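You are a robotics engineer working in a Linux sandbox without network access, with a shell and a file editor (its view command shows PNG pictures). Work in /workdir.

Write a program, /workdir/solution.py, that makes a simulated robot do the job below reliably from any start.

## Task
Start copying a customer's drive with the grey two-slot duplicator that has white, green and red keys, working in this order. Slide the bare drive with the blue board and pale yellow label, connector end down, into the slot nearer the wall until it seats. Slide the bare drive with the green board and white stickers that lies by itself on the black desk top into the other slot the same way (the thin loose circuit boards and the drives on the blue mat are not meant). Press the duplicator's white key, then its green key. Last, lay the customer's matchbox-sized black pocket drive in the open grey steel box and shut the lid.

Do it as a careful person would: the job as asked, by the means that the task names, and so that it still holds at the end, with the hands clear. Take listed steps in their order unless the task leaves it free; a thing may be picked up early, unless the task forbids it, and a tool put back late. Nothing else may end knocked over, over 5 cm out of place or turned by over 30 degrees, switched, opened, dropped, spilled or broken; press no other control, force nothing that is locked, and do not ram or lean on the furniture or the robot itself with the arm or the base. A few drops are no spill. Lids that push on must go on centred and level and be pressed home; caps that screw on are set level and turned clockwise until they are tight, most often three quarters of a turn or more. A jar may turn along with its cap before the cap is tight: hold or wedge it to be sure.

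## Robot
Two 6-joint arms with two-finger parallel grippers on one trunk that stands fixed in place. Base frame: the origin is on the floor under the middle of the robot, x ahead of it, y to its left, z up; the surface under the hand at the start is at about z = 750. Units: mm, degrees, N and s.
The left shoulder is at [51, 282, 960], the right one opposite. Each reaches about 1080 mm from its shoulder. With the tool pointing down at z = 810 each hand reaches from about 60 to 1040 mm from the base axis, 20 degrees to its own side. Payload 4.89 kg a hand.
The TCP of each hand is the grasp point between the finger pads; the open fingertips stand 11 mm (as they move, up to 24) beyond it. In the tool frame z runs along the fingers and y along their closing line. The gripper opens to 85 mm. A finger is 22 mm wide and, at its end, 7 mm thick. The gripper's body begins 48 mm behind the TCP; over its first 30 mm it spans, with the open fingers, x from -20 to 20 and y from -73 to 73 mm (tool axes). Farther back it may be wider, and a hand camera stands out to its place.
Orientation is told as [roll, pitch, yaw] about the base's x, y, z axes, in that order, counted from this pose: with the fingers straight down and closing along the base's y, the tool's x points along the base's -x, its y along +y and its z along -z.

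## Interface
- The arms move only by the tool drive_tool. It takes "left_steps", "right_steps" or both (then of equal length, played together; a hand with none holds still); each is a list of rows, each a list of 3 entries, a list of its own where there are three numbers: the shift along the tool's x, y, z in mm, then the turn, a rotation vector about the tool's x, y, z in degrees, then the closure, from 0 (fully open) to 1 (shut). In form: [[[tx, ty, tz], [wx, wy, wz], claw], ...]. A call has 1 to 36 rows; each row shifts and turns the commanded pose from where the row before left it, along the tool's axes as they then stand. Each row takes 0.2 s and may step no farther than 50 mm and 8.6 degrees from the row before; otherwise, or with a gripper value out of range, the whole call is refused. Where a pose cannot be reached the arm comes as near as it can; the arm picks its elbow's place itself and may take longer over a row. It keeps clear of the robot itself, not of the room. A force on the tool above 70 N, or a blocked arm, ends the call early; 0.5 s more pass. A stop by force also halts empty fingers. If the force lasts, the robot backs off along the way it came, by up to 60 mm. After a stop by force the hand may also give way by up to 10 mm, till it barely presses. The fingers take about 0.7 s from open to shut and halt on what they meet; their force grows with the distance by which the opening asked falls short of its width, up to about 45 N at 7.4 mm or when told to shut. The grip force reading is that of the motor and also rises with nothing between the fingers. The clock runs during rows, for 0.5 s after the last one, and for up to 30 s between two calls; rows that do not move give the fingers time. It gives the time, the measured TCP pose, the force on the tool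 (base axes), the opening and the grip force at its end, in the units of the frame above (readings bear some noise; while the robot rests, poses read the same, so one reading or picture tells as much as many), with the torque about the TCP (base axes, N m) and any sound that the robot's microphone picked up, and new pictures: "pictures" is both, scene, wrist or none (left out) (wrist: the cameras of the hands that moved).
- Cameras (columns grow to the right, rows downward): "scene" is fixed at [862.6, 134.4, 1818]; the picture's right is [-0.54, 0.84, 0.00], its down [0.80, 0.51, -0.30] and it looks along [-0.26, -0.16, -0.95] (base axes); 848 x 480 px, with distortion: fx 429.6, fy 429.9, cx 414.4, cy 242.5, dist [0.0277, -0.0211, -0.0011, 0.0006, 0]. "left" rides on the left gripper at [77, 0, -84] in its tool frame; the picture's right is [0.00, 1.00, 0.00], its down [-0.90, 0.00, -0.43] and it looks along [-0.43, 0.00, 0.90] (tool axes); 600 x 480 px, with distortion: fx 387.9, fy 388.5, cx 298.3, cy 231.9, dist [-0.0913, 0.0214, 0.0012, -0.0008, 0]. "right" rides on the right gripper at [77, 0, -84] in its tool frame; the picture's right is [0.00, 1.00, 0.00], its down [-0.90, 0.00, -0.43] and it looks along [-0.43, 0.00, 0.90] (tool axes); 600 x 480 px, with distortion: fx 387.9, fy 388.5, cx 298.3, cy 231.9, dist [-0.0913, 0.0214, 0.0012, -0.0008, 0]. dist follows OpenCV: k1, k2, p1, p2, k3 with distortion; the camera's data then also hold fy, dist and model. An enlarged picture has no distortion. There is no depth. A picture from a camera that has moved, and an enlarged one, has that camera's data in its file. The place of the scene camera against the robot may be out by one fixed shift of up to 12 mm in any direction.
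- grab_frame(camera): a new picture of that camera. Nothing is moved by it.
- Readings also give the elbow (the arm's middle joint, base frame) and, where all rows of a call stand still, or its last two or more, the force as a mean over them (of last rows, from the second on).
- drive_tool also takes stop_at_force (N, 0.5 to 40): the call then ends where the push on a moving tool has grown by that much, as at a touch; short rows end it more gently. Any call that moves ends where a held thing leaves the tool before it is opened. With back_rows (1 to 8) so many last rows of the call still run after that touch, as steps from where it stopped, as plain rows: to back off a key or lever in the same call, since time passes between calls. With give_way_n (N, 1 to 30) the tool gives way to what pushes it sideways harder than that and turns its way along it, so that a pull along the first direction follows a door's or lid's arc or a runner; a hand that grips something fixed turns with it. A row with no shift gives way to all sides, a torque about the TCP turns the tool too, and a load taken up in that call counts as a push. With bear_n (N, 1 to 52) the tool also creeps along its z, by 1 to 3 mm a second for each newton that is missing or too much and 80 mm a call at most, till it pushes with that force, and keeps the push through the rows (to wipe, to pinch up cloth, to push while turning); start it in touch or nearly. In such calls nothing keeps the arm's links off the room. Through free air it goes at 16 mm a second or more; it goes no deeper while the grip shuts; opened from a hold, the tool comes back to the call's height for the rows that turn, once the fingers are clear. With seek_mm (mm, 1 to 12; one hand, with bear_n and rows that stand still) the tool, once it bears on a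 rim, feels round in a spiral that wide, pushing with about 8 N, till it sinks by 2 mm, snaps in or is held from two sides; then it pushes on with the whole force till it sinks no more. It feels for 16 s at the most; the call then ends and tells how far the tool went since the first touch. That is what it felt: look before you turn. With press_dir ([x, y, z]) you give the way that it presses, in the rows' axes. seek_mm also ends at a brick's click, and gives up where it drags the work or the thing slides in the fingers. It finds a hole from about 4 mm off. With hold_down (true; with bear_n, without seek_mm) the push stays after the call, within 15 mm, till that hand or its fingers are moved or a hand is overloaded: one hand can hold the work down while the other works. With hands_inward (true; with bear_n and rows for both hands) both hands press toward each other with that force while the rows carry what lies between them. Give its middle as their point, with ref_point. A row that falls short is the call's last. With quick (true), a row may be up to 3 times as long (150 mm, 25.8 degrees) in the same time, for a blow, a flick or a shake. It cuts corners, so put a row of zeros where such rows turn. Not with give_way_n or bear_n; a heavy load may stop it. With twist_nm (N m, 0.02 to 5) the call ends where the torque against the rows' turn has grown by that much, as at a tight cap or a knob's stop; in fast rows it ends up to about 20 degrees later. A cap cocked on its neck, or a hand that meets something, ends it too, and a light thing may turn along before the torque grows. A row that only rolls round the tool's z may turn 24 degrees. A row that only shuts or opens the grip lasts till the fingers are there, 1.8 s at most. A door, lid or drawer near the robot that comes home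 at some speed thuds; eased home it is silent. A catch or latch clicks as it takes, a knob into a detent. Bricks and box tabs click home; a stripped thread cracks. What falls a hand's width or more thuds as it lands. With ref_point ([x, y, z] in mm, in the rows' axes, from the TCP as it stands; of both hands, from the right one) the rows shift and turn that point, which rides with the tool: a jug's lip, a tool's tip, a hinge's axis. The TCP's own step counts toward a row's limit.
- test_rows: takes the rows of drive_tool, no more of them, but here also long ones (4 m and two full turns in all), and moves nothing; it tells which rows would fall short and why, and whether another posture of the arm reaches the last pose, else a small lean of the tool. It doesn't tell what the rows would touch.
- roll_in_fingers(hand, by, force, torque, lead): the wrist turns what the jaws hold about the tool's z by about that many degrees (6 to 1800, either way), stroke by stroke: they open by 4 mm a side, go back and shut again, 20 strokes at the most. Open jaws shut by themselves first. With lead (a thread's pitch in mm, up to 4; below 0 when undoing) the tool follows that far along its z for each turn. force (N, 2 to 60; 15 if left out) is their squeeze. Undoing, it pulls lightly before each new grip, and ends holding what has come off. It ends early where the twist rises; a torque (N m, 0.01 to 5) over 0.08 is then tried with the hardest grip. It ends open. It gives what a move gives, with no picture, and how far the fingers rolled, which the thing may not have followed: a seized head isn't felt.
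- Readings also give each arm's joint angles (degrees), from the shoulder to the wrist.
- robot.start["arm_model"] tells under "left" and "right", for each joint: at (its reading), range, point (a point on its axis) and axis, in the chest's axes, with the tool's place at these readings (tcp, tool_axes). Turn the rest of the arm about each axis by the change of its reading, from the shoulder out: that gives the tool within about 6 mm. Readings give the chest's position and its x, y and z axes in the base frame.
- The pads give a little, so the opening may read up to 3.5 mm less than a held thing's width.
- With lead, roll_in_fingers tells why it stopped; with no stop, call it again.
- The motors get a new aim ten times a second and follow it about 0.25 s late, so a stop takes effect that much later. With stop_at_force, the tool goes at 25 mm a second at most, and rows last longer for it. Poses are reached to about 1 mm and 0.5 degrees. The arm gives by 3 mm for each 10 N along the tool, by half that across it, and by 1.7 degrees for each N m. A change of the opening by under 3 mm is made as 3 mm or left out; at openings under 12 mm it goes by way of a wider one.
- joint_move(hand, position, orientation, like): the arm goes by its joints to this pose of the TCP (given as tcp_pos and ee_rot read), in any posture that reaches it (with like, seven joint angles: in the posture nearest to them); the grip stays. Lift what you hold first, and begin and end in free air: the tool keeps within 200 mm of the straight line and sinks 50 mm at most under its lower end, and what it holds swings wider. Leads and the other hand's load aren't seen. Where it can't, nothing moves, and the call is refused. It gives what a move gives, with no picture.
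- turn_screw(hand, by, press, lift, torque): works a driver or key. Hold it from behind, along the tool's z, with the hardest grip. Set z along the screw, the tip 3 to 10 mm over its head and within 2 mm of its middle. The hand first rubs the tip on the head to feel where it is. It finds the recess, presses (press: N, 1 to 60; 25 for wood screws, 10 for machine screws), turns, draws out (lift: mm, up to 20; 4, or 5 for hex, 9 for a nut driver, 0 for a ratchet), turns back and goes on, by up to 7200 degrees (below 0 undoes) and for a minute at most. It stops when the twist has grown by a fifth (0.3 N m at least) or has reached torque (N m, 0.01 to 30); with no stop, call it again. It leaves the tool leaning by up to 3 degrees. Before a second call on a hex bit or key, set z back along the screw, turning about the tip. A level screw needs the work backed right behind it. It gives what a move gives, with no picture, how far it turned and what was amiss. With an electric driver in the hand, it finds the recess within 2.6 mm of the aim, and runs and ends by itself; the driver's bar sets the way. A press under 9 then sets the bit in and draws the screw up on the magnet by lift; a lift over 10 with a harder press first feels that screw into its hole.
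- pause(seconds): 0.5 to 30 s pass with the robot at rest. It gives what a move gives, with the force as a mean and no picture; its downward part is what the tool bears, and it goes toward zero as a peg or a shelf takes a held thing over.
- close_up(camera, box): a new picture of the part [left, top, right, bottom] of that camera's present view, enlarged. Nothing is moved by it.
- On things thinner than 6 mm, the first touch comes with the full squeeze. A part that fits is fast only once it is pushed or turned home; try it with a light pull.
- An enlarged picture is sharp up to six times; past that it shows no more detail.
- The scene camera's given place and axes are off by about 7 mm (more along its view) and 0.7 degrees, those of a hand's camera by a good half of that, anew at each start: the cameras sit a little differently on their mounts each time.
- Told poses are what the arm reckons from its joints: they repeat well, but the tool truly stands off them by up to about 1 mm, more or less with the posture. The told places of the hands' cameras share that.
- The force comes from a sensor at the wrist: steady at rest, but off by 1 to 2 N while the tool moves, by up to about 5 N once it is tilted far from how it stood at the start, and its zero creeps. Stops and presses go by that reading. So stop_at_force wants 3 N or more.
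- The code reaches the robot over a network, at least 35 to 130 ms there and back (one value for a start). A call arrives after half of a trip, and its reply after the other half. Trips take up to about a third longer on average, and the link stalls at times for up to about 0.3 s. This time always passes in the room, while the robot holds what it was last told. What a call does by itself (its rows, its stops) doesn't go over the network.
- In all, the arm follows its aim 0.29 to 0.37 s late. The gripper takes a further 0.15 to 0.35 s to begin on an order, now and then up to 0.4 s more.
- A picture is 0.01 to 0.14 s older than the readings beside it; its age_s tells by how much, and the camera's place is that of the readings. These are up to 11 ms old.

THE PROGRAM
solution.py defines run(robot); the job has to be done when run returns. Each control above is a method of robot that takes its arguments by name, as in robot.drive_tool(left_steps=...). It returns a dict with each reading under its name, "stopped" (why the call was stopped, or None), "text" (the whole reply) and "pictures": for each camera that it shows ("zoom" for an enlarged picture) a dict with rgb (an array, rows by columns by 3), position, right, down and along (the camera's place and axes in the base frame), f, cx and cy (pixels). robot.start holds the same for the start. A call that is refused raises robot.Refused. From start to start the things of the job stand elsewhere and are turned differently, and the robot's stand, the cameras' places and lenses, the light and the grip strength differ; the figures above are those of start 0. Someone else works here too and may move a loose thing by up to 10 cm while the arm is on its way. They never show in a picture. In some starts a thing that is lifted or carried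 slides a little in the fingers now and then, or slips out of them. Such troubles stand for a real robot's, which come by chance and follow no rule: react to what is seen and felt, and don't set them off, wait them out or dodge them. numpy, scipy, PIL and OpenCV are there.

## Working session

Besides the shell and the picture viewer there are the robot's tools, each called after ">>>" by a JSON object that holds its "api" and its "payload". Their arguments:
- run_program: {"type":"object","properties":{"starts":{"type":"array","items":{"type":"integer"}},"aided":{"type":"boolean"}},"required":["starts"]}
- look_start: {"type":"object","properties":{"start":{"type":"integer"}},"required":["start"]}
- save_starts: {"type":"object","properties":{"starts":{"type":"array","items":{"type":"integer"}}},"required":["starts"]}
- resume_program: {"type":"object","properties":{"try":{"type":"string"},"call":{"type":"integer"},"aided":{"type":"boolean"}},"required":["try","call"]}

Start 0 reads:
t: 0.0
left_tcp_pos: [497.9, 257.7, 1153.5]
left_ee_rot: [0.0, 0.1, 0.0]
left_ft_force: [0.0, 0.0, 0.0]
left_moment: [0.0, 0.0, 0.0]
left_finger_gap: 85.3
left_grip_force: 0.2
left_joint angles: [3.6, -6.0, 0.0, 94.1, 88.1, 90.0, 3.7]
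left_elbow: [15.0, 416.1, 1383.0]
right_tcp_pos: [515.9, -218.3, 1088.8]
right_ee_rot: [0.0, 0.0, 0.0]
right_ft_force: [0.0, 0.0, 0.0]
right_moment: [0.0, 0.0, 0.0]
right_finger_gap: 85.3
right_grip_force: 0.0
right_joint angles: [8.3, -1.1, 0.0, 99.0, 98.0, 90.0, 8.3]
right_elbow: [50.8, -414.0, 1385.1]
chest position: [-0.0, 0.0, 959.9]
chest axes: [[1.0, -0.0002, 0.0], [0.0002, 1.0, 0.0], [0.0, 0.0, 1.0]]
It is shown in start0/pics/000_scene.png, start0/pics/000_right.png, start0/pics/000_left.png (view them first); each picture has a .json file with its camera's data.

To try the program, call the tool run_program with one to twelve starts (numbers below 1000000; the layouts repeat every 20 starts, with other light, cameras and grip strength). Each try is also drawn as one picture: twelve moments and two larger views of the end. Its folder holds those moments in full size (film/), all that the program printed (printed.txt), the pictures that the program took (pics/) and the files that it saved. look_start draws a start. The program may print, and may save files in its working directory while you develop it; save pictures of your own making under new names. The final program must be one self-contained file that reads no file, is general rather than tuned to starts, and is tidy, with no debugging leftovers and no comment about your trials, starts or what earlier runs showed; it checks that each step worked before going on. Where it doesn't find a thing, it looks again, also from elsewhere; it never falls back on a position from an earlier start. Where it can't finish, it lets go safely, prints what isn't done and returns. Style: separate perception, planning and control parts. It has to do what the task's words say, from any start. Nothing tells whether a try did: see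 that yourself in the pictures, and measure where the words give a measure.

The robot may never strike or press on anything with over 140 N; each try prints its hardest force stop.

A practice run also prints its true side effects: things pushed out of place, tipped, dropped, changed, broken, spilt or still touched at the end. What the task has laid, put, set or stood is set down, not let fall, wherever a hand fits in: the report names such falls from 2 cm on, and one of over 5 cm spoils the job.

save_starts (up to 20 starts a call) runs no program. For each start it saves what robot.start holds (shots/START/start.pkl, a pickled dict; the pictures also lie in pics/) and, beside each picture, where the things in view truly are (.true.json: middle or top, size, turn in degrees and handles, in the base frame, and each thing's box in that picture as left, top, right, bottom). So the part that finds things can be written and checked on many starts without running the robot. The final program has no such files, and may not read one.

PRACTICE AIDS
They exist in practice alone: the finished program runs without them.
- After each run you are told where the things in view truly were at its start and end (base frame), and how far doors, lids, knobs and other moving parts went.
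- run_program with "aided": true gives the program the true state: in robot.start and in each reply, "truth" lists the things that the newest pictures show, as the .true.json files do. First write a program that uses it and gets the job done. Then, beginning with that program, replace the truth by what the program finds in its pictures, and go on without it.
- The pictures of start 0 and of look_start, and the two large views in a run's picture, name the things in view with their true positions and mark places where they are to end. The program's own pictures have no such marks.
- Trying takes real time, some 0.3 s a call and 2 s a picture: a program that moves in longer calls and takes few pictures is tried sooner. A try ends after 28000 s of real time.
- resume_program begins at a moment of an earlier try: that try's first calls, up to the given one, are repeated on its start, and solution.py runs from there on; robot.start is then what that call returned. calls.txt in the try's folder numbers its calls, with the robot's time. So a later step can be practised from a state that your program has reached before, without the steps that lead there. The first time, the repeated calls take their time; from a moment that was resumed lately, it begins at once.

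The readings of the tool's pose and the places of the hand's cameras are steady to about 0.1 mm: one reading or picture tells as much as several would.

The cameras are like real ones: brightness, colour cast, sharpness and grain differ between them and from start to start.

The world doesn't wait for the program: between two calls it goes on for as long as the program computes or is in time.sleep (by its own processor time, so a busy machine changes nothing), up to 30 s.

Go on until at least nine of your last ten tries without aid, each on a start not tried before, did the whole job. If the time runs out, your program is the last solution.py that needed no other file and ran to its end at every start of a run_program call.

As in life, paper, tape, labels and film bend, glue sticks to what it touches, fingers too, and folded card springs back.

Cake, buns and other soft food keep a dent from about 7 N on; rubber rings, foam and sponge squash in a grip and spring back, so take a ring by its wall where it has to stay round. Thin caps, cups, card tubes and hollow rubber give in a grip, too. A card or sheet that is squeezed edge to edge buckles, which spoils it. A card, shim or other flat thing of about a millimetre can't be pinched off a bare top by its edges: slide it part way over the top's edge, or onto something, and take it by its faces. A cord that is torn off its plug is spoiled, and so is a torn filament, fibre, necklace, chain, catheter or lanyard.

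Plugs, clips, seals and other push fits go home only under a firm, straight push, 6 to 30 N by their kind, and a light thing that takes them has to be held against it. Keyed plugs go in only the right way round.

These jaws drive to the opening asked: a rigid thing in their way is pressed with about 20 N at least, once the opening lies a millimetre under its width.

```bash
cd /workdir; ls -laR . | head -50; cat start0/pics/*.json; nproc; free -g; python3 -c "import cv2, scipy, numpy, sys; print(cv2.__version__, scipy.__version__, numpy.__version__, sys.version)"; pip list 2>/dev/null
```

```text
.:
total 16
drwxr-xr-x  4 agent agent 4096 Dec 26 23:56 .
drwxr-xr-x 22 root  root  4096 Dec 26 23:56 ..
drwxr-xr-x  2 agent agent 4096 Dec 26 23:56 pics
drwxr-xr-x  3 agent agent 4096 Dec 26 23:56 start0

./pics:
total 8
drwxr-xr-x 2 agent agent 4096 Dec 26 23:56 .
drwxr-xr-x 4 agent agent 4096 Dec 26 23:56 ..

./start0:
total 12
drwxr-xr-x 3 agent agent 4096 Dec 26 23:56 .
drwxr-xr-x 4 agent agent 4096 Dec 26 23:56 ..
drwxr-xr-x 2 agent agent 4096 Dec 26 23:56 pics

./start0/pics:
total 1408
drwxr-xr-x 2 agent agent   4096 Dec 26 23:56 .
drwxr-xr-x 3 agent agent   4096 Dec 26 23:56 ..
-rw-r--r-- 1 agent agent    271 Jan  1  1970 000_left.json
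-rw-r--r-- 1 agent agent 400380 Jan  1  1970 000_left.png
-rw-r--r-- 1 agent agent    274 Jan  1  1970 000_right.json
-rw-r--r-- 1 agent agent 411471 Jan  1  1970 000_right.png
-rw-r--r-- 1 agent agent    274 Jan  1  1970 000_scene.json
-rw-r--r-- 1 agent agent 605092 Jan  1  1970 000_scene.png
{"position": [420.9, 257.7, 1238.7], "right": [0.0007, 1.0, -0.001], "down": [0.9033, -0.0002, 0.429], "along": [0.429, -0.0011, -0.9033], "f": 387.9, "cx": 298.3, "cy": 231.9, "fy": 388.5, "dist": [-0.0913, 0.0214, 0.0012, -0.0008, 0], "model": "radial", "age_s": 0.051}{"position": [438.6, -219.5, 1172.2], "right": [0.0015, 1.0, -0.0005], "down": [0.9026, -0.0013, 0.4305], "along": [0.4305, -0.0011, -0.9026], "f": 387.9, "cx": 298.3, "cy": 231.9, "fy": 388.5, "dist": [-0.0913, 0.0214, 0.0012, -0.0008, 0], "model": "radial", "age_s": 0.04}{"position": [862.6, 134.4, 1818.0], "right": [-0.5383, 0.8428, 0.0], "down": [0.8026, 0.5127, -0.3049], "along": [-0.257, -0.1641, -0.9524], "f": 429.6, "cx": 414.4, "cy": 242.5, "fy": 429.9, "dist": [0.0277, -0.0211, -0.0011, 0.0006, 0], "model": "radial", "age_s": 0.074}2
               total        used        free      shared  buff/cache   available
Mem:               3           0           3           0           0           3
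Swap:              0           0           0
4.12.0 1.16.1 2.3.5 3.13.15 (main, Aug  5 2026, 12:25:43) [GCC 15.3.0]
```

View /workdir/start0/pics/000_scene.png

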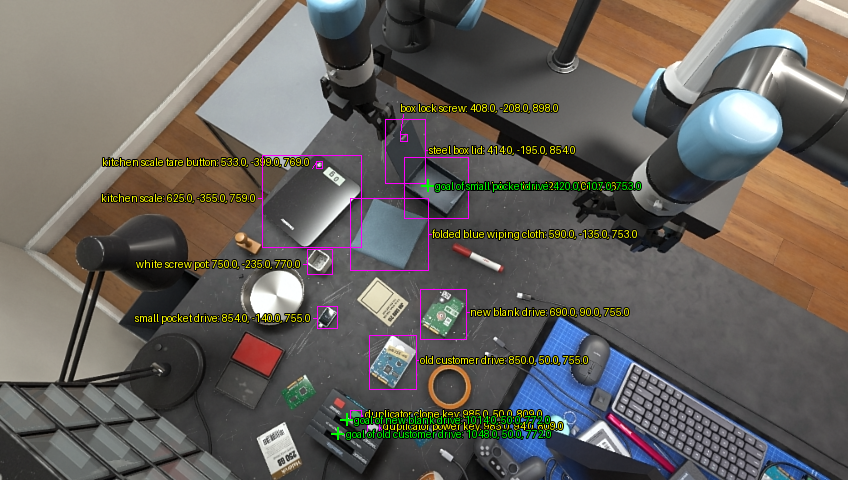

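View /workdir/start0/pics/000_right.png

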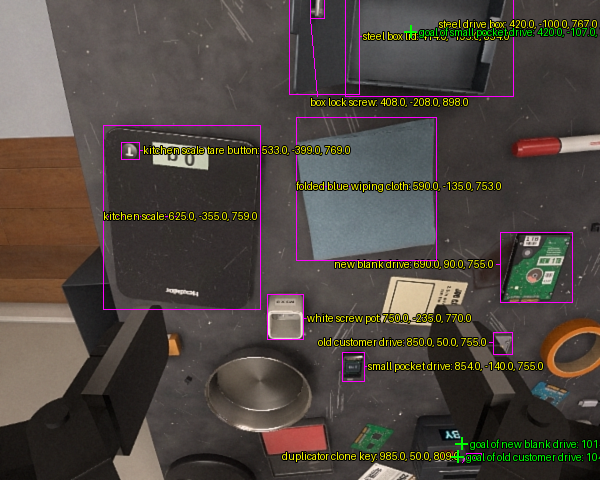

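View /workdir/start0/pics/000_left.png

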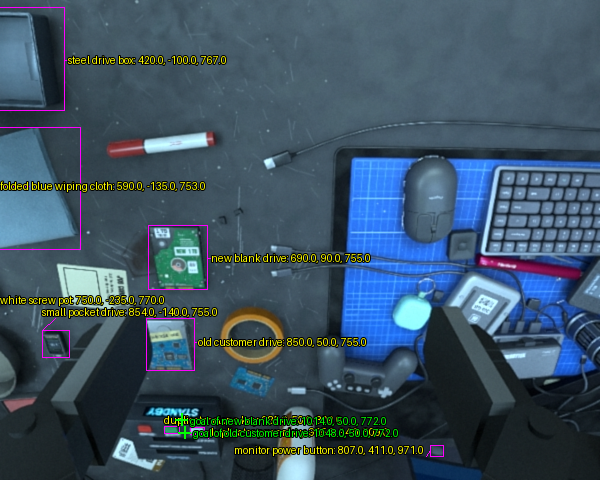

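>>> {"api": "save_starts", "payload": {"starts": [0,1,2,3,4,5,6,7,8,9,10,11,12,13,14,15,16,17,18,19]}}

```text
shots/0: start.pkl, pics/000_scene.true.json, pics/000_right.true.json, pics/000_left.true.json
shots/1: start.pkl, pics/000_scene.true.json, pics/000_right.true.json, pics/000_left.true.json
shots/2: start.pkl, pics/000_scene.true.json, pics/000_right.true.json, pics/000_left.true.json
shots/3: start.pkl, pics/000_scene.true.json, pics/000_right.true.json, pics/000_left.true.json
shots/4: start.pkl, pics/000_scene.true.json, pics/000_right.true.json, pics/000_left.true.json
shots/5: start.pkl, pics/000_scene.true.json, pics/000_right.true.json, pics/000_left.true.json
shots/6: start.pkl, pics/000_scene.true.json, pics/000_right.true.json, pics/000_left.true.json
shots/7: start.pkl, pics/000_scene.true.json, pics/000_right.true.json, pics/000_left.true.json
shots/8: start.pkl, pics/000_scene.true.json, pics/000_right.true.json, pics/000_left.true.json
shots/9: start.pkl, pics/000_scene.true.json, pics/000_right.true.json, pics/000_left.true.json
shots/10: start.pkl, pics/000_scene.true.json, pics/000_right.true.json, pics/000_left.true.json
shots/11: start.pkl, pics/000_scene.true.json, pics/000_right.true.json, pics/000_left.true.json
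shots/12: start.pkl, pics/000_scene.true.json, pics/000_right.true.json, pics/000_left.true.json
shots/13: start.pkl, pics/000_scene.true.json, pics/000_right.true.json, pics/000_left.true.json
shots/14: start.pkl, pics/000_scene.true.json, pics/000_right.true.json, pics/000_left.true.json
shots/15: start.pkl, pics/000_scene.true.json, pics/000_right.true.json, pics/000_left.true.json
shots/16: start.pkl, pics/000_scene.true.json, pics/000_right.true.json, pics/000_left.true.json
shots/17: start.pkl, pics/000_scene.true.json, pics/000_right.true.json, pics/000_left.true.json
shots/18: start.pkl, pics/000_scene.true.json, pics/000_right.true.json, pics/000_left.true.json
shots/19: start.pkl, pics/000_scene.true.json, pics/000_right.true.json, pics/000_left.true.json
```

```bash
cd /workdir; ls -R shots/0; cat shots/0/pics/000_scene.true.json; echo; python3 -c "
import pickle,numpy as np
s=pickle.load(open('shots/0/start.pkl','rb'))
for k,v in s.items():
    if k=='pictures':
        for c,p in v.items(): print(c,{a:(b if a!='rgb' else b.shape) for a,b in p.items()})
    else: print(k,v)
"
```

```text
shots/0:
pics
start.pkl

shots/0/pics:
000_left.json
000_left.png
000_left.true.json
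000_right.json
000_right.png
000_right.true.json
000_scene.json
000_scene.png
000_scene.true.json
{"time_s": 0.0, "things": [{"name": "old customer drive", "centre": [850.0, 50.0, 755.0], "size": [70.0, 100.0, 10.0], "yaw": 90.0, "tilt": 0, "foot_top_z": [750.0, 759.0], "box": [369, 335, 416, 389]}, {"name": "duplicator's source bay", "top": [1048.0, 50.0, 772.0], "size": [73.0, 12.0], "yaw": -90.0}, {"name": "new blank drive", "centre": [690.0, 90.0, 755.0], "size": [70.0, 100.0, 10.0], "yaw": 90.0, "tilt": 0, "foot_top_z": [750.0, 759.0], "box": [420, 289, 466, 339]}, {"name": "duplicator's target bay", "top": [1014.0, 50.0, 772.0], "size": [73.0, 12.0], "yaw": -90.0}, {"name": "duplicator power key", "centre": [985.0, 94.0, 809.0], "handles": [[985.0, 94.0, 811.0]], "moves": "slides", "axis": [0.0, 0.0, -1.0], "now": -0.0, "shut_open": [0.0, 2.0], "box": [367, 422, 379, 433]}, {"name": "duplicator clone key", "centre": [985.0, 50.0, 809.0], "handles": [[985.0, 50.0, 811.0]], "moves": "slides", "axis": [0.0, 0.0, -1.0], "now": -0.0, "shut_open": [0.0, 2.0], "box": [350, 410, 361, 420]}, {"name": "small pocket drive", "centre": [854.0, -140.0, 755.0], "size": [30.0, 50.0, 10.0], "yaw": -90.0, "tilt": 0, "foot_top_z": [750.0, 760.0], "box": [317, 306, 337, 328]}, {"name": "steel drive box", "top": [420.0, -107.0, 753.0], "size": [92.0, 118.0], "yaw": 176.0}, {"name": "steel box lid", "centre": [414.0, -195.0, 854.0], "handles": [[412.0, -221.0, 924.0]], "moves": "turns", "axis": [1.0, -0.07, 0.0], "pivot": [415.0, -170.0, 785.0], "now": 110.0, "shut_open": [0.0, 110.0], "box": [385, 119, 425, 183]}, {"name": "box lock screw", "centre": [408.0, -208.0, 898.0], "moves": "turns", "axis": [0.06, 0.94, 0.34], "pivot": [412.0, -213.0, 896.0], "now": -0.0, "shut_open": [0.0, 90.0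], "box": [400, 134, 407, 141]}, {"name": "folded blue wiping cloth", "centre": [590.0, -135.0, 753.0], "corners": [[677.0, -198.0, 751.0], [652.0, -51.0, 751.0], [503.0, -71.0, 751.0], [529.0, -220.0, 751.0]], "top_z": 765.0, "own_corners": [[503.0, -71.0, 751.0], [503.0, -78.0, 753.0], [507.0, -76.0, 754.0], [511.0, -73.0, 756.0]], "lies_open": 0.27, "box": [350, 198, 428, 270]}, {"name": "steel drive box", "centre": [420.0, -100.0, 767.0], "size": [100.0, 140.0, 34.0], "yaw": 176.0, "tilt": 0, "foot_top_z": [750.0, 784.0], "box": [404, 157, 468, 218]}, {"name": "kitchen scale tare button", "centre": [533.0, -399.0, 769.0], "handles": [[533.0, -399.0, 771.0]], "moves": "slides", "axis": [0.0, 0.0, -1.0], "now": -0.0, "shut_open": [0.0, 2.0], "box": [316, 161, 322, 168]}, {"name": "kitchen scale", "centre": [625.0, -355.0, 759.0], "size": [170.0, 220.0, 18.0], "yaw": -97.0, "tilt": 0, "foot_top_z": [750.0, 768.0], "box": [262, 155, 361, 247]}, {"name": "monitor power button", "centre": [807.0, 411.0, 971.0], "handles": [[806.0, 411.0, 971.0]], "moves": "slides", "axis": [0.95, -0.33, 0.0], "now": -0.0, "shut_open": [0.0, 1.0]}, {"name": "white screw pot", "centre": [750.0, -235.0, 770.0], "size": [44.0, 44.0, 40.0], "yaw": -90.0, "tilt": 0, "foot_top_z": [750.0, 790.0], "box": [307, 249, 332, 274]}]}
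stopped None
text t: 0.0
left_tcp_pos: [497.9, 257.7, 1153.5]
left_ee_rot: [0.0, 0.1, 0.0]
left_ft_force: [0.0, 0.0, 0.0]
left_moment: [0.0, 0.0, 0.0]
left_finger_gap: 85.3
left_grip_force: 0.2
left_joint angles: [3.6, -6.0, 0.0, 94.1, 88.1, 90.0, 3.7]
left_elbow: [15.0, 416.1, 1383.0]
right_tcp_pos: [515.9, -218.3, 1088.8]
right_ee_rot: [0.0, 0.0, 0.0]
right_ft_force: [0.0, 0.0, 0.0]
right_moment: [0.0, 0.0, 0.0]
right_finger_gap: 85.3
right_grip_force: 0.0
right_joint angles: [8.3, -1.1, 0.0, 99.0, 98.0, 90.0, 8.3]
right_elbow: [50.8, -414.0, 1385.1]
chest position: [-0.0, 0.0, 959.9]
chest axes: [[1.0, -0.0002, 0.0], [0.0002, 1.0, 0.0], [0.0, 0.0, 1.0]]
t 0.0
left_tcp_pos [497.9, 257.7, 1153.5]
left_ee_rot [0.0, 0.1, 0.0]
left_ft_force [0.0, 0.0, 0.0]
left_moment [0.0, 0.0, 0.0]
left_finger_gap 85.3
left_grip_force 0.2
left_joint angles [3.6, -6.0, 0.0, 94.1, 88.1, 90.0, 3.7]
left_elbow [15.0, 416.1, 1383.0]
right_tcp_pos [515.9, -218.3, 1088.8]
right_ee_rot [0.0, 0.0, 0.0]
right_ft_force [0.0, 0.0, 0.0]
right_moment [0.0, 0.0, 0.0]
right_finger_gap 85.3
right_grip_force 0.0
right_joint angles [8.3, -1.1, 0.0, 99.0, 98.0, 90.0, 8.3]
right_elbow [50.8, -414.0, 1385.1]
chest position [-0.0, 0.0, 959.9]
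chest axes [[1.0, -0.0002, 0.0], [0.0002, 1.0, 0.0], [0.0, 0.0, 1.0]]
scene {'position': array([ 862.6,  134.4, 1818. ]), 'right': array([-0.5383,  0.8428,  0.    ]), 'down': array([ 0.8026,  0.5127, -0.3049]), 'along': array([-0.257 , -0.1641, -0.9524]), 'f': 429.6, 'cx': 414.4, 'cy': 242.5, 'fy': 429.9, 'dist': array([ 0.0277, -0.0211, -0.0011,  0.0006,  0.    ]), 'model': 'radial', 'age_s': 0.074, 'rgb': (480, 848, 3)}
right {'position': array([ 438.6, -219.5, 1172.2]), 'right': array([ 1.5e-03,  1.0e+00, -5.0e-04]), 'down': array([ 0.9026, -0.0013,  0.4305]), 'along': array([ 0.4305, -0.0011, -0.9026]), 'f': 387.9, 'cx': 298.3, 'cy': 231.9, 'fy': 388.5, 'dist': array([-0.0913,  0.0214,  0.0012, -0.0008,  0.    ]), 'model': 'radial', 'age_s': 0.04, 'rgb': (480, 600, 3)}
left {'position': array([ 420.9,  257.7, 1238.7]), 'right': array([ 7.e-04,  1.e+00, -1.e-03]), 'down': array([ 9.033e-01, -2.000e-04,  4.290e-01]), 'along': array([ 0.429 , -0.0011, -0.9033]), 'f': 387.9, 'cx': 298.3, 'cy': 231.9, 'fy': 388.5, 'dist': array([-0.0913,  0.0214,  0.0012, -0.0008,  0.    ]), 'model': 'radial', 'age_s': 0.051, 'rgb': (480, 600, 3)}
arm_model {'left': {'at': [3.65, -5.99, 0.0, 94.13, 88.08, 90.0, 3.68], 'range': [[-170.0, 170.0], [-95.0, 112.0], [0.0, 0.0], [2.0, 164.0], [-66.0, 273.0], [-170.0, 170.0], [-175.0, 175.0]], 'point': [[60.0, 420.0, 0.0], [51.2, 282.3, 0.0], [51.2, 282.3, 0.0], [15.3, 415.8, 422.7], [406.3, 390.9, 435.4], [398.2, 264.2, 435.4], [497.9, 257.8, 335.3]], 'axis': [[0.0, 0.0, -1.0], [0.0637, 0.998, 0.0], [0.0, 0.0, 0.0], [0.0637, 0.998, 0.0], [-0.0637, -0.998, 0.0], [0.998, -0.0637, -0.001], [0.001, -0.0001, 1.0]], 'slides': [False, False, False, False, False, False, False], 'tcp': [497.8, 257.8, 193.2], 'tool_axes': [[-1.0, -0.0006, 0.001], [-0.0006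, 1.0, 0.0001], [-0.001, 0.0001, -1.0]]}, 'right': {'at': [8.26, -1.07, 0.0, 99.05, 98.02, 89.97, 8.28], 'range': [[-170.0, 170.0], [-95.0, 112.0], [0.0, 0.0], [2.0, 164.0], [-66.0, 273.0], [-170.0, 170.0], [-175.0, 175.0]], 'point': [[60.0, -420.0, 0.0], [40.2, -283.4, 0.0], [40.2, -283.4, 0.0], [51.1, -414.2, 424.9], [435.3, -358.5, 370.5], [417.1, -232.8, 370.5], [516.1, -218.3, 270.6]], 'axis': [[0.0, 0.0, 1.0], [-0.1436, 0.9896, 0.0], [0.0, 0.0, 0.0], [-0.1436, 0.9896, 0.0], [0.1436, -0.9896, 0.0], [-0.9896, -0.1436, -0.0008], [0.0007, 0.0006, -1.0]], 'slides': [False, False, False, False, False, False, False], 'tcp': [516.2, -218.3, 128.6], 'tool_axes': [[-1.0, 0.0003, -0.0007], [0.0003, 1.0, 0.0006], [0.0007, 0.0006, -1.0]]}}
```

```bash
cd /workdir; cat > tab.py <<'E'
import json,pickle,sys
for s in range(20):
    T={}
    for c in ['scene','left','right']:
        for t in json.load(open(f'shots/{s}/pics/000_{c}.true.json'))['things']:
            T.setdefault(t['name']+('_top' if 'top' in t else ''),t)
    st=pickle.load(open(f'shots/{s}/start.pkl','rb'))
    def f(n):
        t=T.get(n)
        if not t: return n+':None'
        p=t.get('centre',t.get('top'))
        return f"{p[0]:.0f},{p[1]:.0f},{p[2]:.0f} y{t.get('yaw','')}"
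    print(s,'old',f('old customer drive'),'| new',f('new blank drive'),'| src',f("duplicator's source bay_top"),'| tgt',f("duplicator's target bay_top"),'| pw',f('duplicator power key'),'| pd',f('small pocket drive'),'| box',f('steel drive box'),'| lid',T.get('steel box lid',{}).get('now'))
    print('    L',st['left_tcp_pos'],st['left_ee_rot'],'R',st['right_tcp_pos'],st['right_ee_rot'],st['chest position'],'cam',st['pictures']['scene']['position'],st['pictures']['scene']['f'],st['pictures']['left']['f'])
    print('    ',[k for k in T if k not in('old customer drive','new blank drive')][6:])
E
python3 tab.py
python3 -c "
from PIL import Image
for k in range(5):
    im=Image.new('RGB',(848*2,960))
    for i in range(4):
        im.paste(Image.open(f'shots/{k*4+i}/pics/000_scene.png'),((i%2)*848,(i//2)*480))
    im.save(f'pics/m{k}.png')
"
```

```text
0 old 850,50,755 y90.0 | new 690,90,755 y90.0 | src 1048,50,772 y-90.0 | tgt 1014,50,772 y-90.0 | pw 985,94,809 y | pd 854,-140,755 y-90.0 | box 420,-100,767 y176.0 | lid 110.0
    L [497.9, 257.7, 1153.5] [0.0, 0.1, 0.0] R [515.9, -218.3, 1088.8] [0.0, 0.0, 0.0] [-0.0, 0.0, 959.9] cam [ 862.6  134.4 1818. ] 429.6 387.9
     ['steel box lid', 'box lock screw', 'folded blue wiping cloth', 'steel drive box', 'kitchen scale tare button', 'kitchen scale', 'monitor power button', 'white screw pot']
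1 old 850,50,755 y90.0 | new 690,90,755 y90.0 | src 1048,50,772 y-90.0 | tgt 1014,50,772 y-90.0 | pw 985,94,809 y | pd 854,-140,755 y-90.0 | box steel drive box:None | lid 110.0
    L [604.9, 304.1, 1144.7] [0.0, 0.0, 0.0] R [522.2, -204.1, 1148.1] [0.1, 0.0, 0.0] [-0.0, -0.1, 960.0] cam [ 754.    33.3 1899.7] 388.0 387.9
     ['steel box lid', 'monitor power button', 'box lock screw', 'mouse menu button', 'mouse wheel', 'mouse main button', 'black wireless mouse', 'black adapter plug']
2 old 850,50,755 y90.0 | new 690,90,755 y90.0 | src 1048,50,772 y-90.0 | tgt 1014,50,772 y-90.0 | pw 985,94,809 y | pd 854,-140,755 y-90.0 | box steel drive box:None | lid 110.0
    L [612.7, 302.0, 1134.1] [0.0, 0.0, 0.0] R [679.3, -295.3, 1071.9] [0.0, 0.0, 0.0] [-0.0, 0.1, 960.0] cam [ 945.4  -19.4 2192.9] 550.2 387.9
     ['steel box lid', 'monitor power button', 'white screw pot', 'kitchen scale', 'spare screw', 'rubber stamp', 'kitchen scale tare button']
3 old 850,50,755 y90.0 | new 690,90,755 y90.0 | src 1048,50,772 y-90.0 | tgt 1014,50,772 y-90.0 | pw 985,94,809 y | pd 854,-140,755 y-90.0 | box steel drive box:None | lid 110.0
    L [529.1, 185.2, 1134.5] [0.0, 0.0, -0.1] R [509.0, -234.0, 1119.2] [0.0, 0.0, -0.1] [0.2, 0.2, 960.1] cam [ 612.8  218.4 2244.1] 650.2 387.9
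     ['steel box lid', 'box lock screw', 'black adapter plug', 'folded blue wiping cloth', 'kitchen scale tare button', 'marker pen', 'black rubber bumper', 'kitchen scale']
4 old 850,50,755 y90.0 | new 690,90,755 y90.0 | src 1048,50,772 y-90.0 | tgt 1014,50,772 y-90.0 | pw 985,94,809 y | pd 854,-140,755 y-90.0 | box steel drive box:None | lid 110.0
    L [532.3, 175.6, 1084.6] [0.0, 0.1, 0.0] R [520.4, -207.9, 1126.0] [0.1, 0.0, -0.1] [0.1, 0.1, 959.9] cam [ 869.4   66.6 1845.7] 380.0 387.9
     ['steel box lid', 'box lock screw', 'black adapter plug', 'marker pen', 'black rubber bumper', 'free grey cable end', 'second grey cable end']
5 old 850,50,755 y90.0 | new 690,90,755 y90.0 | src 1048,50,772 y-90.0 | tgt 1014,50,772 y-90.0 | pw 985,94,809 y | pd 854,-140,755 y-90.0 | box steel drive box:None | lid 110.0
    L [511.2, 229.9, 1127.5] [0.2, 0.0, -0.2] R [585.5, -240.6, 1106.9] [0.0, 0.0, 0.0] [-0.0, -0.0, 960.1] cam [ 786.1  223.6 1826.1] 517.2 387.9
     ['steel box lid', 'box lock screw', 'kitchen scale', 'folded blue wiping cloth', 'black adapter plug', 'kitchen scale tare button', 'white screw pot', 'monitor power button']
6 old 850,50,755 y90.0 | new 690,90,755 y90.0 | src 1048,50,772 y-90.0 | tgt 1014,50,772 y-90.0 | pw 985,94,809 y | pd 854,-140,755 y-90.0 | box steel drive box:None | lid 110.0
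    L [627.5, 207.5, 1101.0] [0.0, 0.0, 0.0] R [590.4, -319.9, 1084.3] [0.0, 0.0, 0.0] [-0.1, 0.2, 959.9] cam [ 930.  -114.7 2174.8] 511.0 387.9
     ['steel box lid', 'monitor power button', 'kitchen scale', 'kitchen scale tare button', 'black rubber bumper', 'free grey cable end', 'black adapter plug']
7 old 850,50,755 y90.0 | new 690,90,755 y90.0 | src 1009,51,772 y-93.0 | tgt 975,52,772 y-93.0 | pw 948,98,809 y | pd 854,-140,755 y-90.0 | box steel drive box:None | lid 110.0
    L [575.5, 237.5, 1093.5] [0.0, -0.1, 0.0] R [532.6, -174.8, 1134.1] [0.0, 0.1, -0.1] [0.1, 0.1, 960.0] cam [ 643.2   66.6 1871. ] 466.3 387.9
     ['steel box lid', 'box lock screw', 'black adapter plug', 'black rubber bumper', 'free grey cable end', 'mouse menu button', 'second grey cable end']
8 old 850,100,755 y90.0 | new 690,140,755 y90.0 | src 1048,100,772 y-90.0 | tgt 1014,100,772 y-90.0 | pw 985,144,809 y | pd 854,-90,755 y-90.0 | box steel drive box:None | lid 110.0
    L [567.1, 267.3, 1139.7] [0.0, 0.1, -0.1] R [574.7, -252.4, 1086.8] [0.0, 0.0, 0.0] [0.0, 0.1, 960.0] cam [ 575.4  195.8 2256.1] 650.2 387.9
     ['steel box lid', 'box lock screw', 'kitchen scale', 'kitchen scale tare button', 'white screw pot', 'folded blue wiping cloth', 'black adapter plug', 'black rubber bumper']
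9 old 850,50,755 y90.0 | new 690,90,755 y90.0 | src 1041,50,772 y-84.0 | tgt 1007,46,772 y-84.0 | pw 974,87,809 y | pd 854,-140,755 y-90.0 | box steel drive box:None | lid 110.0
    L [515.7, 219.0, 1084.6] [0.0, 0.0, 0.0] R [530.5, -180.1, 1109.7] [0.1, 0.0, 0.0] [0.2, 0.1, 960.0] cam [ 713.6  109.6 1857. ] 416.0 387.9
     ['steel box lid', 'box lock screw', 'black adapter plug', 'black rubber bumper', 'marker pen', 'folded blue wiping cloth', 'free grey cable end']
10 old 850,100,755 y90.0 | new 690,140,755 y90.0 | src 1048,100,772 y-90.0 | tgt 1014,100,772 y-90.0 | pw 985,144,809 y | pd 854,-90,755 y-90.0 | box steel drive box:None | lid 110.0
    L [538.6, 307.2, 1144.2] [-0.1, 0.0, 0.1] R [536.4, -163.7, 1125.0] [0.0, 0.0, -0.1] [0.0, 0.2, 960.1] cam [ 809.1  338.9 1831.4] 543.9 387.9
     ['steel box lid', 'box lock screw', 'monitor power button', 'folded blue wiping cloth', 'black adapter plug', 'kitchen scale', 'kitchen scale tare button', 'mouse menu button']
11 old 850,0,755 y90.0 | new 690,40,755 y90.0 | src 1029,-12,772 y-95.0 | tgt 995,-9,772 y-95.0 | pw 970,37,809 y | pd 854,-190,755 y-90.0 | box steel drive box:None | lid 110.0
    L [537.9, 159.8, 1166.8] [0.0, -0.1, 0.0] R [473.5, -299.9, 1161.9] [0.2, 0.0, 0.1] [-0.0, -0.1, 960.1] cam [ 842.  -129.9 1880.4] 392.6 387.9
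     ['steel box lid', 'box lock screw', 'black adapter plug', 'black rubber bumper', 'kitchen scale tare button', 'marker pen', 'free grey cable end']
12 old 850,50,755 y90.0 | new 690,90,755 y90.0 | src 1048,50,772 y-90.0 | tgt 1014,50,772 y-90.0 | pw 985,94,809 y | pd 854,-140,755 y-90.0 | box steel drive box:None | lid 110.0
    L [626.9, 325.3, 1100.8] [0.0, 0.0, 0.0] R [622.7, -187.1, 1076.9] [0.0, 0.0, 0.0] [0.1, -0.1, 960.1] cam [ 722.    81.6 1879. ] 407.4 387.9
     ['steel box lid', 'monitor power button', 'mouse menu button', 'folded blue wiping cloth', 'mouse wheel', 'mouse main button', 'white screw pot', 'black wireless mouse']
13 old 850,100,755 y90.0 | new 690,140,755 y90.0 | src 1048,100,772 y-90.0 | tgt 1014,100,772 y-90.0 | pw 985,144,809 y | pd 854,-90,755 y-90.0 | box steel drive box:None | lid 110.0
    L [563.6, 301.8, 1114.7] [0.0, 0.0, 0.0] R [523.4, -200.1, 1152.2] [0.0, 0.0, 0.0] [0.1, -0.0, 960.0] cam [ 651.6   91.  2247.9] 622.6 387.9
     ['steel box lid', 'box lock screw', 'monitor power button', 'black adapter plug', 'black rubber bumper', 'mouse menu button', 'free grey cable end']
14 old 850,50,755 y90.0 | new 690,90,755 y90.0 | src 1048,50,772 y-90.0 | tgt 1014,50,772 y-90.0 | pw 985,94,809 y | pd 854,-140,755 y-90.0 | box steel drive box:None | lid 110.0
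    L [534.0, 170.4, 1078.5] [0.0, 0.0, 0.0] R [509.4, -234.3, 1160.9] [0.1, 0.0, -0.1] [-0.0, -0.0, 960.1] cam [ 899.    72.8 1844.9] 387.2 387.9
     ['steel box lid', 'box lock screw', 'marker pen', 'black adapter plug', 'black rubber bumper', 'free grey cable end', 'second grey cable end']
15 old 850,50,755 y90.0 | new 690,90,755 y90.0 | src 1048,50,772 y-90.0 | tgt 1014,50,772 y-90.0 | pw 985,94,809 y | pd 854,-140,755 y-90.0 | box 419,-151,767 y-154.0 | lid 110.0
    L [532.4, 175.4, 1144.1] [0.1, 0.0, 0.0] R [502.4, -247.4, 1127.9] [0.1, -0.1, -0.1] [0.0, 0.1, 960.0] cam [ 745.1  213.3 1827.5] 563.4 387.9
     ['steel box lid', 'box lock screw', 'steel drive box', 'kitchen scale tare button', 'marker pen', 'black adapter plug', 'black rubber bumper', 'kitchen scale']
16 old 850,50,755 y90.0 | new 690,90,755 y90.0 | src 1048,50,772 y-90.0 | tgt 1014,50,772 y-90.0 | pw 985,94,809 y | pd 854,-140,755 y-90.0 | box steel drive box:None | lid 110.0
    L [529.9, 183.6, 1092.8] [0.0, 0.0, 0.0] R [596.9, -277.2, 1081.0] [0.0, 0.0, 0.0] [-0.0, -0.1, 960.0] cam [ 622.7   38.5 2244.5] 492.6 387.9
     ['steel box lid', 'box lock screw', 'kitchen scale', 'kitchen scale tare button', 'black adapter plug', 'marker pen', 'black rubber bumper', 'white screw pot']
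17 old 850,0,755 y90.0 | new 690,40,755 y90.0 | src 1034,-22,772 y-101.0 | tgt 1000,-15,772 y-101.0 | pw 980,34,809 y | pd 854,-190,755 y-90.0 | box steel drive box:None | lid 110.0
    L [572.7, 280.5, 1062.0] [0.0, -0.1, 0.0] R [588.4, -237.8, 1065.6] [0.0, 0.0, 0.0] [-0.1, 0.0, 959.9] cam [ 891.7   58.3 2184.8] 546.8 387.9
     ['steel box lid', 'monitor power button', 'mouse menu button', 'mouse main button', 'mouse wheel', 'black wireless mouse', 'folded blue wiping cloth', 'black adapter plug']
18 old 850,100,755 y90.0 | new 690,140,755 y90.0 | src 1048,100,772 y-90.0 | tgt 1014,100,772 y-90.0 | pw 985,144,809 y | pd 854,-90,755 y-90.0 | box 384,-71,767 y-12.0 | lid 110.0
    L [553.0, 222.1, 1132.1] [0.0, 0.0, 0.0] R [513.9, -223.6, 1070.6] [0.0, -0.1, -0.1] [0.1, 0.2, 959.9] cam [ 710.    86.6 2218.6] 543.1 387.9
     ['steel box lid', 'kitchen scale tare button', 'kitchen scale', 'folded blue wiping cloth', 'steel drive box', 'marker pen', 'black adapter plug', 'black rubber bumper']
19 old 850,150,755 y90.0 | new 690,190,755 y90.0 | src 1048,150,772 y-90.0 | tgt 1014,150,772 y-90.0 | pw 985,194,809 y | pd 854,-40,755 y-90.0 | box steel drive box:None | lid 110.0
    L [498.2, 256.9, 1161.4] [0.0, 0.0, 0.0] R [614.2, -272.9, 1126.5] [0.0, 0.0, 0.0] [0.1, -0.2, 959.9] cam [1049.9  -87.  2195.3] 564.4 387.9
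     ['steel box lid', 'kitchen scale', 'kitchen scale tare button', 'rubber stamp', 'white screw pot', 'marker pen', 'black adapter plug', 'black rubber bumper']
```

View /workdir/pics/m0.png

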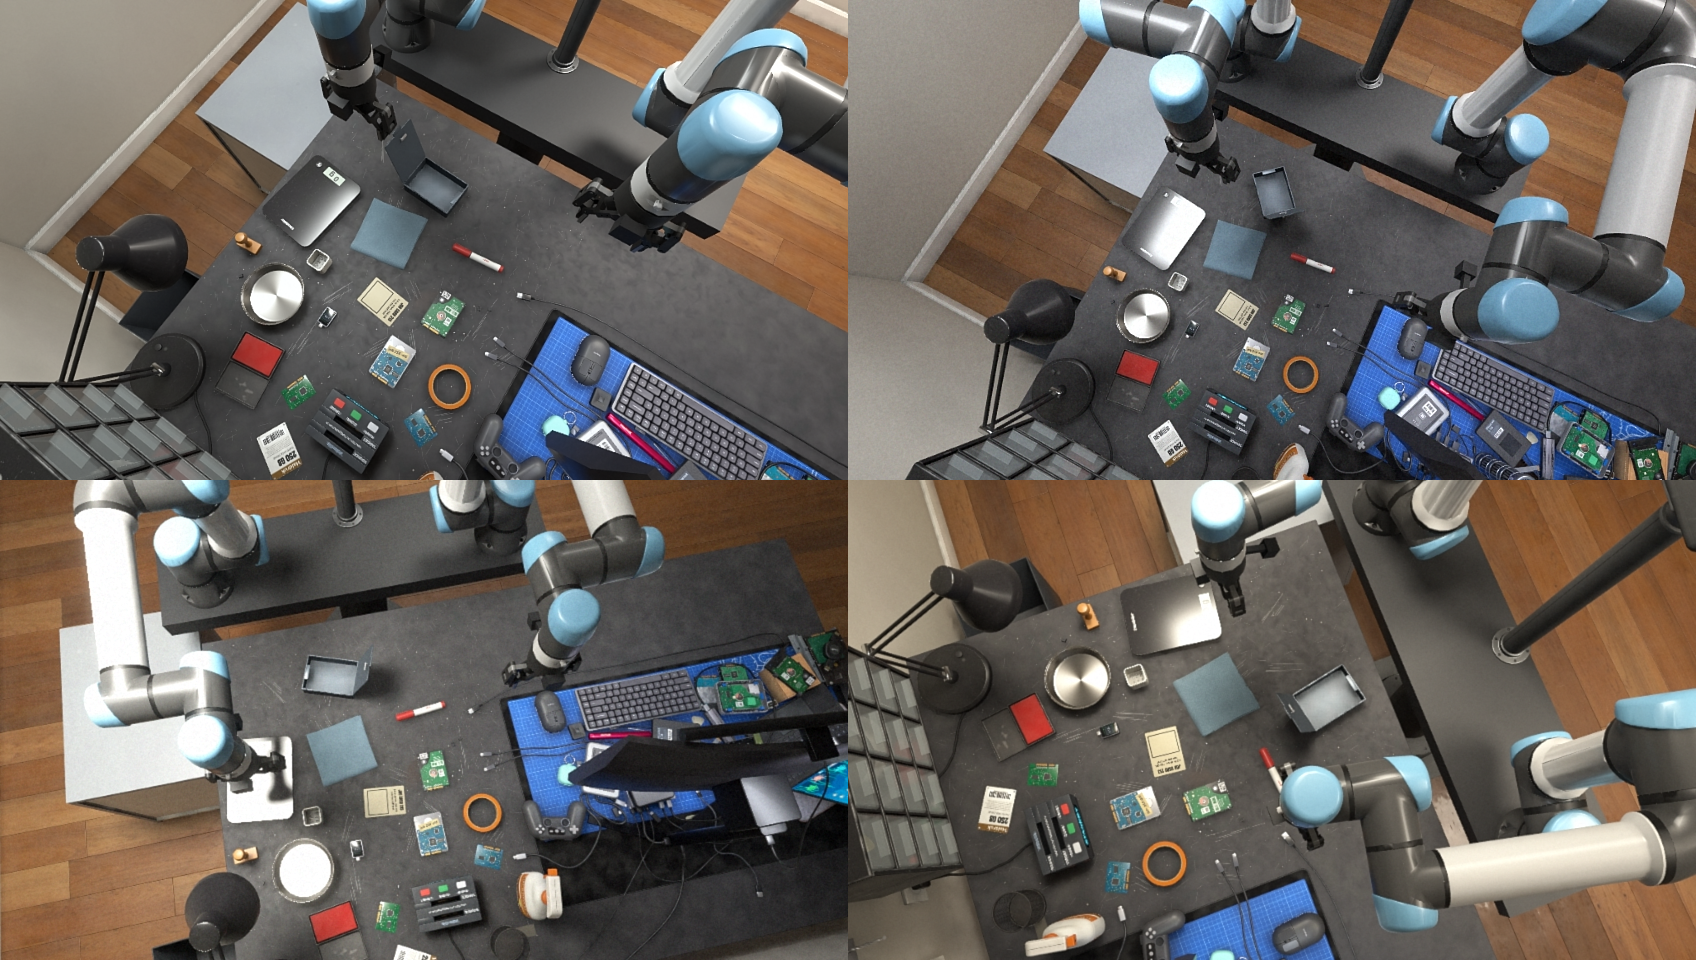

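```bash
cd /workdir; cat > tab.py <<'E'
import json,pickle,sys
names=set()
for s in range(20):
    T={}
    for c in ['scene','left','right']:
        for t in json.load(open(f'shots/{s}/pics/000_{c}.true.json'))['things']:
            T.setdefault(t['name']+('_top' if 'top' in t else ''),t)
    b=T['steel drive box_top']; l=T['steel box lid']
    print(s,b['top'],b['yaw'],'lid',l['centre'],l['handles'],l['axis'],l['pivot'])
    for k,t in T.items():
        if k not in names:
            names.add(k); sys.stderr.write(str(s)+' '+json.dumps(t)[:230]+'\n')
E
python3 tab.py
```

```text
0 [420.0, -107.0, 753.0] 176.0 lid [414.0, -195.0, 854.0] [[412.0, -221.0, 924.0]] [1.0, -0.07, 0.0] [415.0, -170.0, 785.0]
1 [386.0, -103.0, 753.0] -50.0 lid [453.0, -45.0, 854.0] [[473.0, -29.0, 924.0]] [-0.65, 0.76, 0.0] [434.0, -62.0, 785.0]
2 [387.0, -123.0, 753.0] -19.0 lid [416.0, -40.0, 854.0] [[424.0, -16.0, 924.0]] [-0.94, 0.33, 0.0] [408.0, -64.0, 785.0]
3 [355.0, -33.0, 753.0] -78.0 lid [441.0, -14.0, 854.0] [[466.0, -9.0, 924.0]] [-0.21, 0.98, 0.0] [416.0, -19.0, 785.0]
4 [365.0, -128.0, 753.0] -113.0 lid [447.0, -162.0, 854.0] [[470.0, -172.0, 924.0]] [0.39, 0.92, 0.0] [424.0, -152.0, 785.0]
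5 [427.0, -138.0, 753.0] -79.0 lid [513.0, -120.0, 854.0] [[538.0, -115.0, 924.0]] [-0.2, 0.98, 0.0] [489.0, -125.0, 785.0]
6 [396.0, -124.0, 753.0] -36.0 lid [449.0, -53.0, 854.0] [[464.0, -33.0, 924.0]] [-0.8, 0.59, 0.0] [434.0, -74.0, 785.0]
7 [356.0, -58.0, 753.0] -155.0 lid [394.0, -138.0, 854.0] [[404.0, -161.0, 924.0]] [0.9, 0.43, 0.0] [383.0, -115.0, 785.0]
8 [365.0, -55.0, 753.0] -73.0 lid [449.0, -30.0, 854.0] [[474.0, -23.0, 924.0]] [-0.29, 0.96, 0.0] [425.0, -37.0, 785.0]
9 [388.0, 9.0, 753.0] -138.0 lid [447.0, -57.0, 854.0] [[464.0, -76.0, 924.0]] [0.74, 0.67, 0.0] [430.0, -38.0, 785.0]
10 [379.0, -79.0, 753.0] -129.0 lid [448.0, -135.0, 854.0] [[468.0, -151.0, 924.0]] [0.63, 0.78, 0.0] [429.0, -119.0, 785.0]
11 [336.0, -131.0, 753.0] -122.0 lid [411.0, -177.0, 854.0] [[433.0, -190.0, 924.0]] [0.53, 0.85, 0.0] [390.0, -164.0, 785.0]
12 [379.0, -39.0, 753.0] -37.0 lid [432.0, 31.0, 854.0] [[447.0, 52.0, 924.0]] [-0.8, 0.6, 0.0] [417.0, 11.0, 785.0]
13 [414.0, 21.0, 753.0] -101.0 lid [501.0, 4.0, 854.0] [[526.0, -1.0, 924.0]] [0.19, 0.98, 0.0] [476.0, 9.0, 785.0]
14 [397.0, -207.0, 753.0] -19.0 lid [426.0, -124.0, 854.0] [[435.0, -100.0, 924.0]] [-0.94, 0.33, 0.0] [418.0, -148.0, 785.0]
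15 [422.0, -157.0, 753.0] -154.0 lid [460.0, -237.0, 854.0] [[471.0, -260.0, 924.0]] [0.9, 0.43, 0.0] [449.0, -214.0, 785.0]
16 [373.0, -11.0, 753.0] -97.0 lid [461.0, -22.0, 854.0] [[486.0, -25.0, 924.0]] [0.12, 0.99, 0.0] [435.0, -19.0, 785.0]
17 [393.0, -34.0, 753.0] -132.0 lid [459.0, -93.0, 854.0] [[478.0, -110.0, 924.0]] [0.67, 0.74, 0.0] [440.0, -76.0, 785.0]
18 [385.0, -64.0, 753.0] -12.0 lid [403.0, 22.0, 854.0] [[408.0, 47.0, 924.0]] [-0.98, 0.2, 0.0] [398.0, -3.0, 785.0]
19 [381.0, -156.0, 753.0] -64.0 lid [460.0, -117.0, 854.0] [[483.0, -106.0, 924.0]] [-0.44, 0.9, 0.0] [438.0, -128.0, 785.0]0 {"name": "old customer drive", "centre": [850.0, 50.0, 755.0], "size": [70.0, 100.0, 10.0], "yaw": 90.0, "tilt": 0, "foot_top_z": [750.0, 759.0], "box": [369, 335, 416, 389]}
0 {"name": "duplicator's source bay", "top": [1048.0, 50.0, 772.0], "size": [73.0, 12.0], "yaw": -90.0}
0 {"name": "new blank drive", "centre": [690.0, 90.0, 755.0], "size": [70.0, 100.0, 10.0], "yaw": 90.0, "tilt": 0, "foot_top_z": [750.0, 759.0], "box": [420, 289, 466, 339]}
0 {"name": "duplicator's target bay", "top": [1014.0, 50.0, 772.0], "size": [73.0, 12.0], "yaw": -90.0}
0 {"name": "duplicator power key", "centre": [985.0, 94.0, 809.0], "handles": [[985.0, 94.0, 811.0]], "moves": "slides", "axis": [0.0, 0.0, -1.0], "now": -0.0, "shut_open": [0.0, 2.0], "box": [367, 422, 379, 433]}
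0 {"name": "duplicator clone key", "centre": [985.0, 50.0, 809.0], "handles": [[985.0, 50.0, 811.0]], "moves": "slides", "axis": [0.0, 0.0, -1.0], "now": -0.0, "shut_open": [0.0, 2.0], "box": [350, 410, 361, 420]}
0 {"name": "small pocket drive", "centre": [854.0, -140.0, 755.0], "size": [30.0, 50.0, 10.0], "yaw": -90.0, "tilt": 0, "foot_top_z": [750.0, 760.0], "box": [317, 306, 337, 328]}
0 {"name": "steel drive box", "top": [420.0, -107.0, 753.0], "size": [92.0, 118.0], "yaw": 176.0}
0 {"name": "steel box lid", "centre": [414.0, -195.0, 854.0], "handles": [[412.0, -221.0, 924.0]], "moves": "turns", "axis": [1.0, -0.07, 0.0], "pivot": [415.0, -170.0, 785.0], "now": 110.0, "shut_open": [0.0, 110.0], "box": [385, 1
0 {"name": "box lock screw", "centre": [408.0, -208.0, 898.0], "moves": "turns", "axis": [0.06, 0.94, 0.34], "pivot": [412.0, -213.0, 896.0], "now": -0.0, "shut_open": [0.0, 90.0], "box": [400, 134, 407, 141]}
0 {"name": "folded blue wiping cloth", "centre": [590.0, -135.0, 753.0], "corners": [[677.0, -198.0, 751.0], [652.0, -51.0, 751.0], [503.0, -71.0, 751.0], [529.0, -220.0, 751.0]], "top_z": 765.0, "own_corners": [[503.0, -71.0, 751.0
0 {"name": "steel drive box", "centre": [420.0, -100.0, 767.0], "size": [100.0, 140.0, 34.0], "yaw": 176.0, "tilt": 0, "foot_top_z": [750.0, 784.0], "box": [404, 157, 468, 218]}
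0 {"name": "kitchen scale tare button", "centre": [533.0, -399.0, 769.0], "handles": [[533.0, -399.0, 771.0]], "moves": "slides", "axis": [0.0, 0.0, -1.0], "now": -0.0, "shut_open": [0.0, 2.0], "box": [316, 161, 322, 168]}
0 {"name": "kitchen scale", "centre": [625.0, -355.0, 759.0], "size": [170.0, 220.0, 18.0], "yaw": -97.0, "tilt": 0, "foot_top_z": [750.0, 768.0], "box": [262, 155, 361, 247]}
0 {"name": "monitor power button", "centre": [807.0, 411.0, 971.0], "handles": [[806.0, 411.0, 971.0]], "moves": "slides", "axis": [0.95, -0.33, 0.0], "now": -0.0, "shut_open": [0.0, 1.0]}
0 {"name": "white screw pot", "centre": [750.0, -235.0, 770.0], "size": [44.0, 44.0, 40.0], "yaw": -90.0, "tilt": 0, "foot_top_z": [750.0, 790.0], "box": [307, 249, 332, 274]}
1 {"name": "mouse menu button", "centre": [625.0, 422.0, 787.0], "handles": [[629.0, 422.0, 789.0]], "moves": "slides", "axis": [0.0, 0.0, -1.0], "now": -0.0, "shut_open": [0.0, 1.0], "box": [556, 339, 565, 353]}
1 {"name": "mouse wheel", "centre": [627.0, 434.0, 783.0], "moves": "turns", "axis": [0.07, -1.0, 0.0], "pivot": [627.0, 434.0, 783.0], "now": 0.0, "shut_open": [0.0, 360.0]}
1 {"name": "mouse main button", "centre": [624.0, 446.0, 787.0], "handles": [[627.0, 446.0, 789.0]], "moves": "slides", "axis": [0.0, 0.0, -1.0], "now": -0.0, "shut_open": [0.0, 1.0], "box": [564, 343, 574, 356]}
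1 {"name": "black wireless mouse", "centre": [599.0, 432.0, 772.0], "size": [67.0, 119.0, 34.0], "yaw": -86.0, "tilt": 0, "foot_top_z": [755.0, 789.0], "box": [549, 317, 580, 360]}
1 {"name": "black adapter plug", "centre": [545.0, 244.0, 754.0], "size": [16.0, 8.0, 30.0], "yaw": -160.0, "tilt": 90, "foot_top_z": [750.0, 758.0], "box": [500, 289, 515, 295]}
2 {"name": "spare screw", "centre": [750.0, -242.0, 755.0], "size": [8.0, 5.0, 5.0], "yaw": -97.0, "tilt": 0, "foot_top_z": [752.0, 758.0]}
2 {"name": "rubber stamp", "centre": [810.0, -415.0, 788.0], "size": [58.0, 28.0, 76.0], "yaw": -85.0, "tilt": 0, "foot_top_z": [750.0, 826.0], "box": [233, 367, 259, 384]}
3 {"name": "marker pen", "centre": [525.0, 90.0, 759.0], "size": [135.0, 20.0, 18.0], "yaw": -84.0, "tilt": 0, "foot_top_z": [750.0, 768.0], "box": [411, 267, 434, 313]}
3 {"name": "black rubber bumper", "centre": [620.0, 180.0, 753.0], "size": [11.0, 8.0, 7.0], "yaw": -60.0, "tilt": 0, "foot_top_z": [750.0, 757.0]}
4 {"name": "free grey cable end", "centre": [677.0, 245.0, 753.0], "size": [12.0, 7.0, 30.0], "yaw": 172.0, "tilt": 90, "foot_top_z": [750.0, 757.0], "box": [492, 316, 506, 325]}
4 {"name": "second grey cable end", "centre": [712.0, 245.0, 753.0], "size": [12.0, 7.0, 30.0], "yaw": -170.0, "tilt": 90, "foot_top_z": [750.0, 757.0], "box": [488, 330, 502, 336]}
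```

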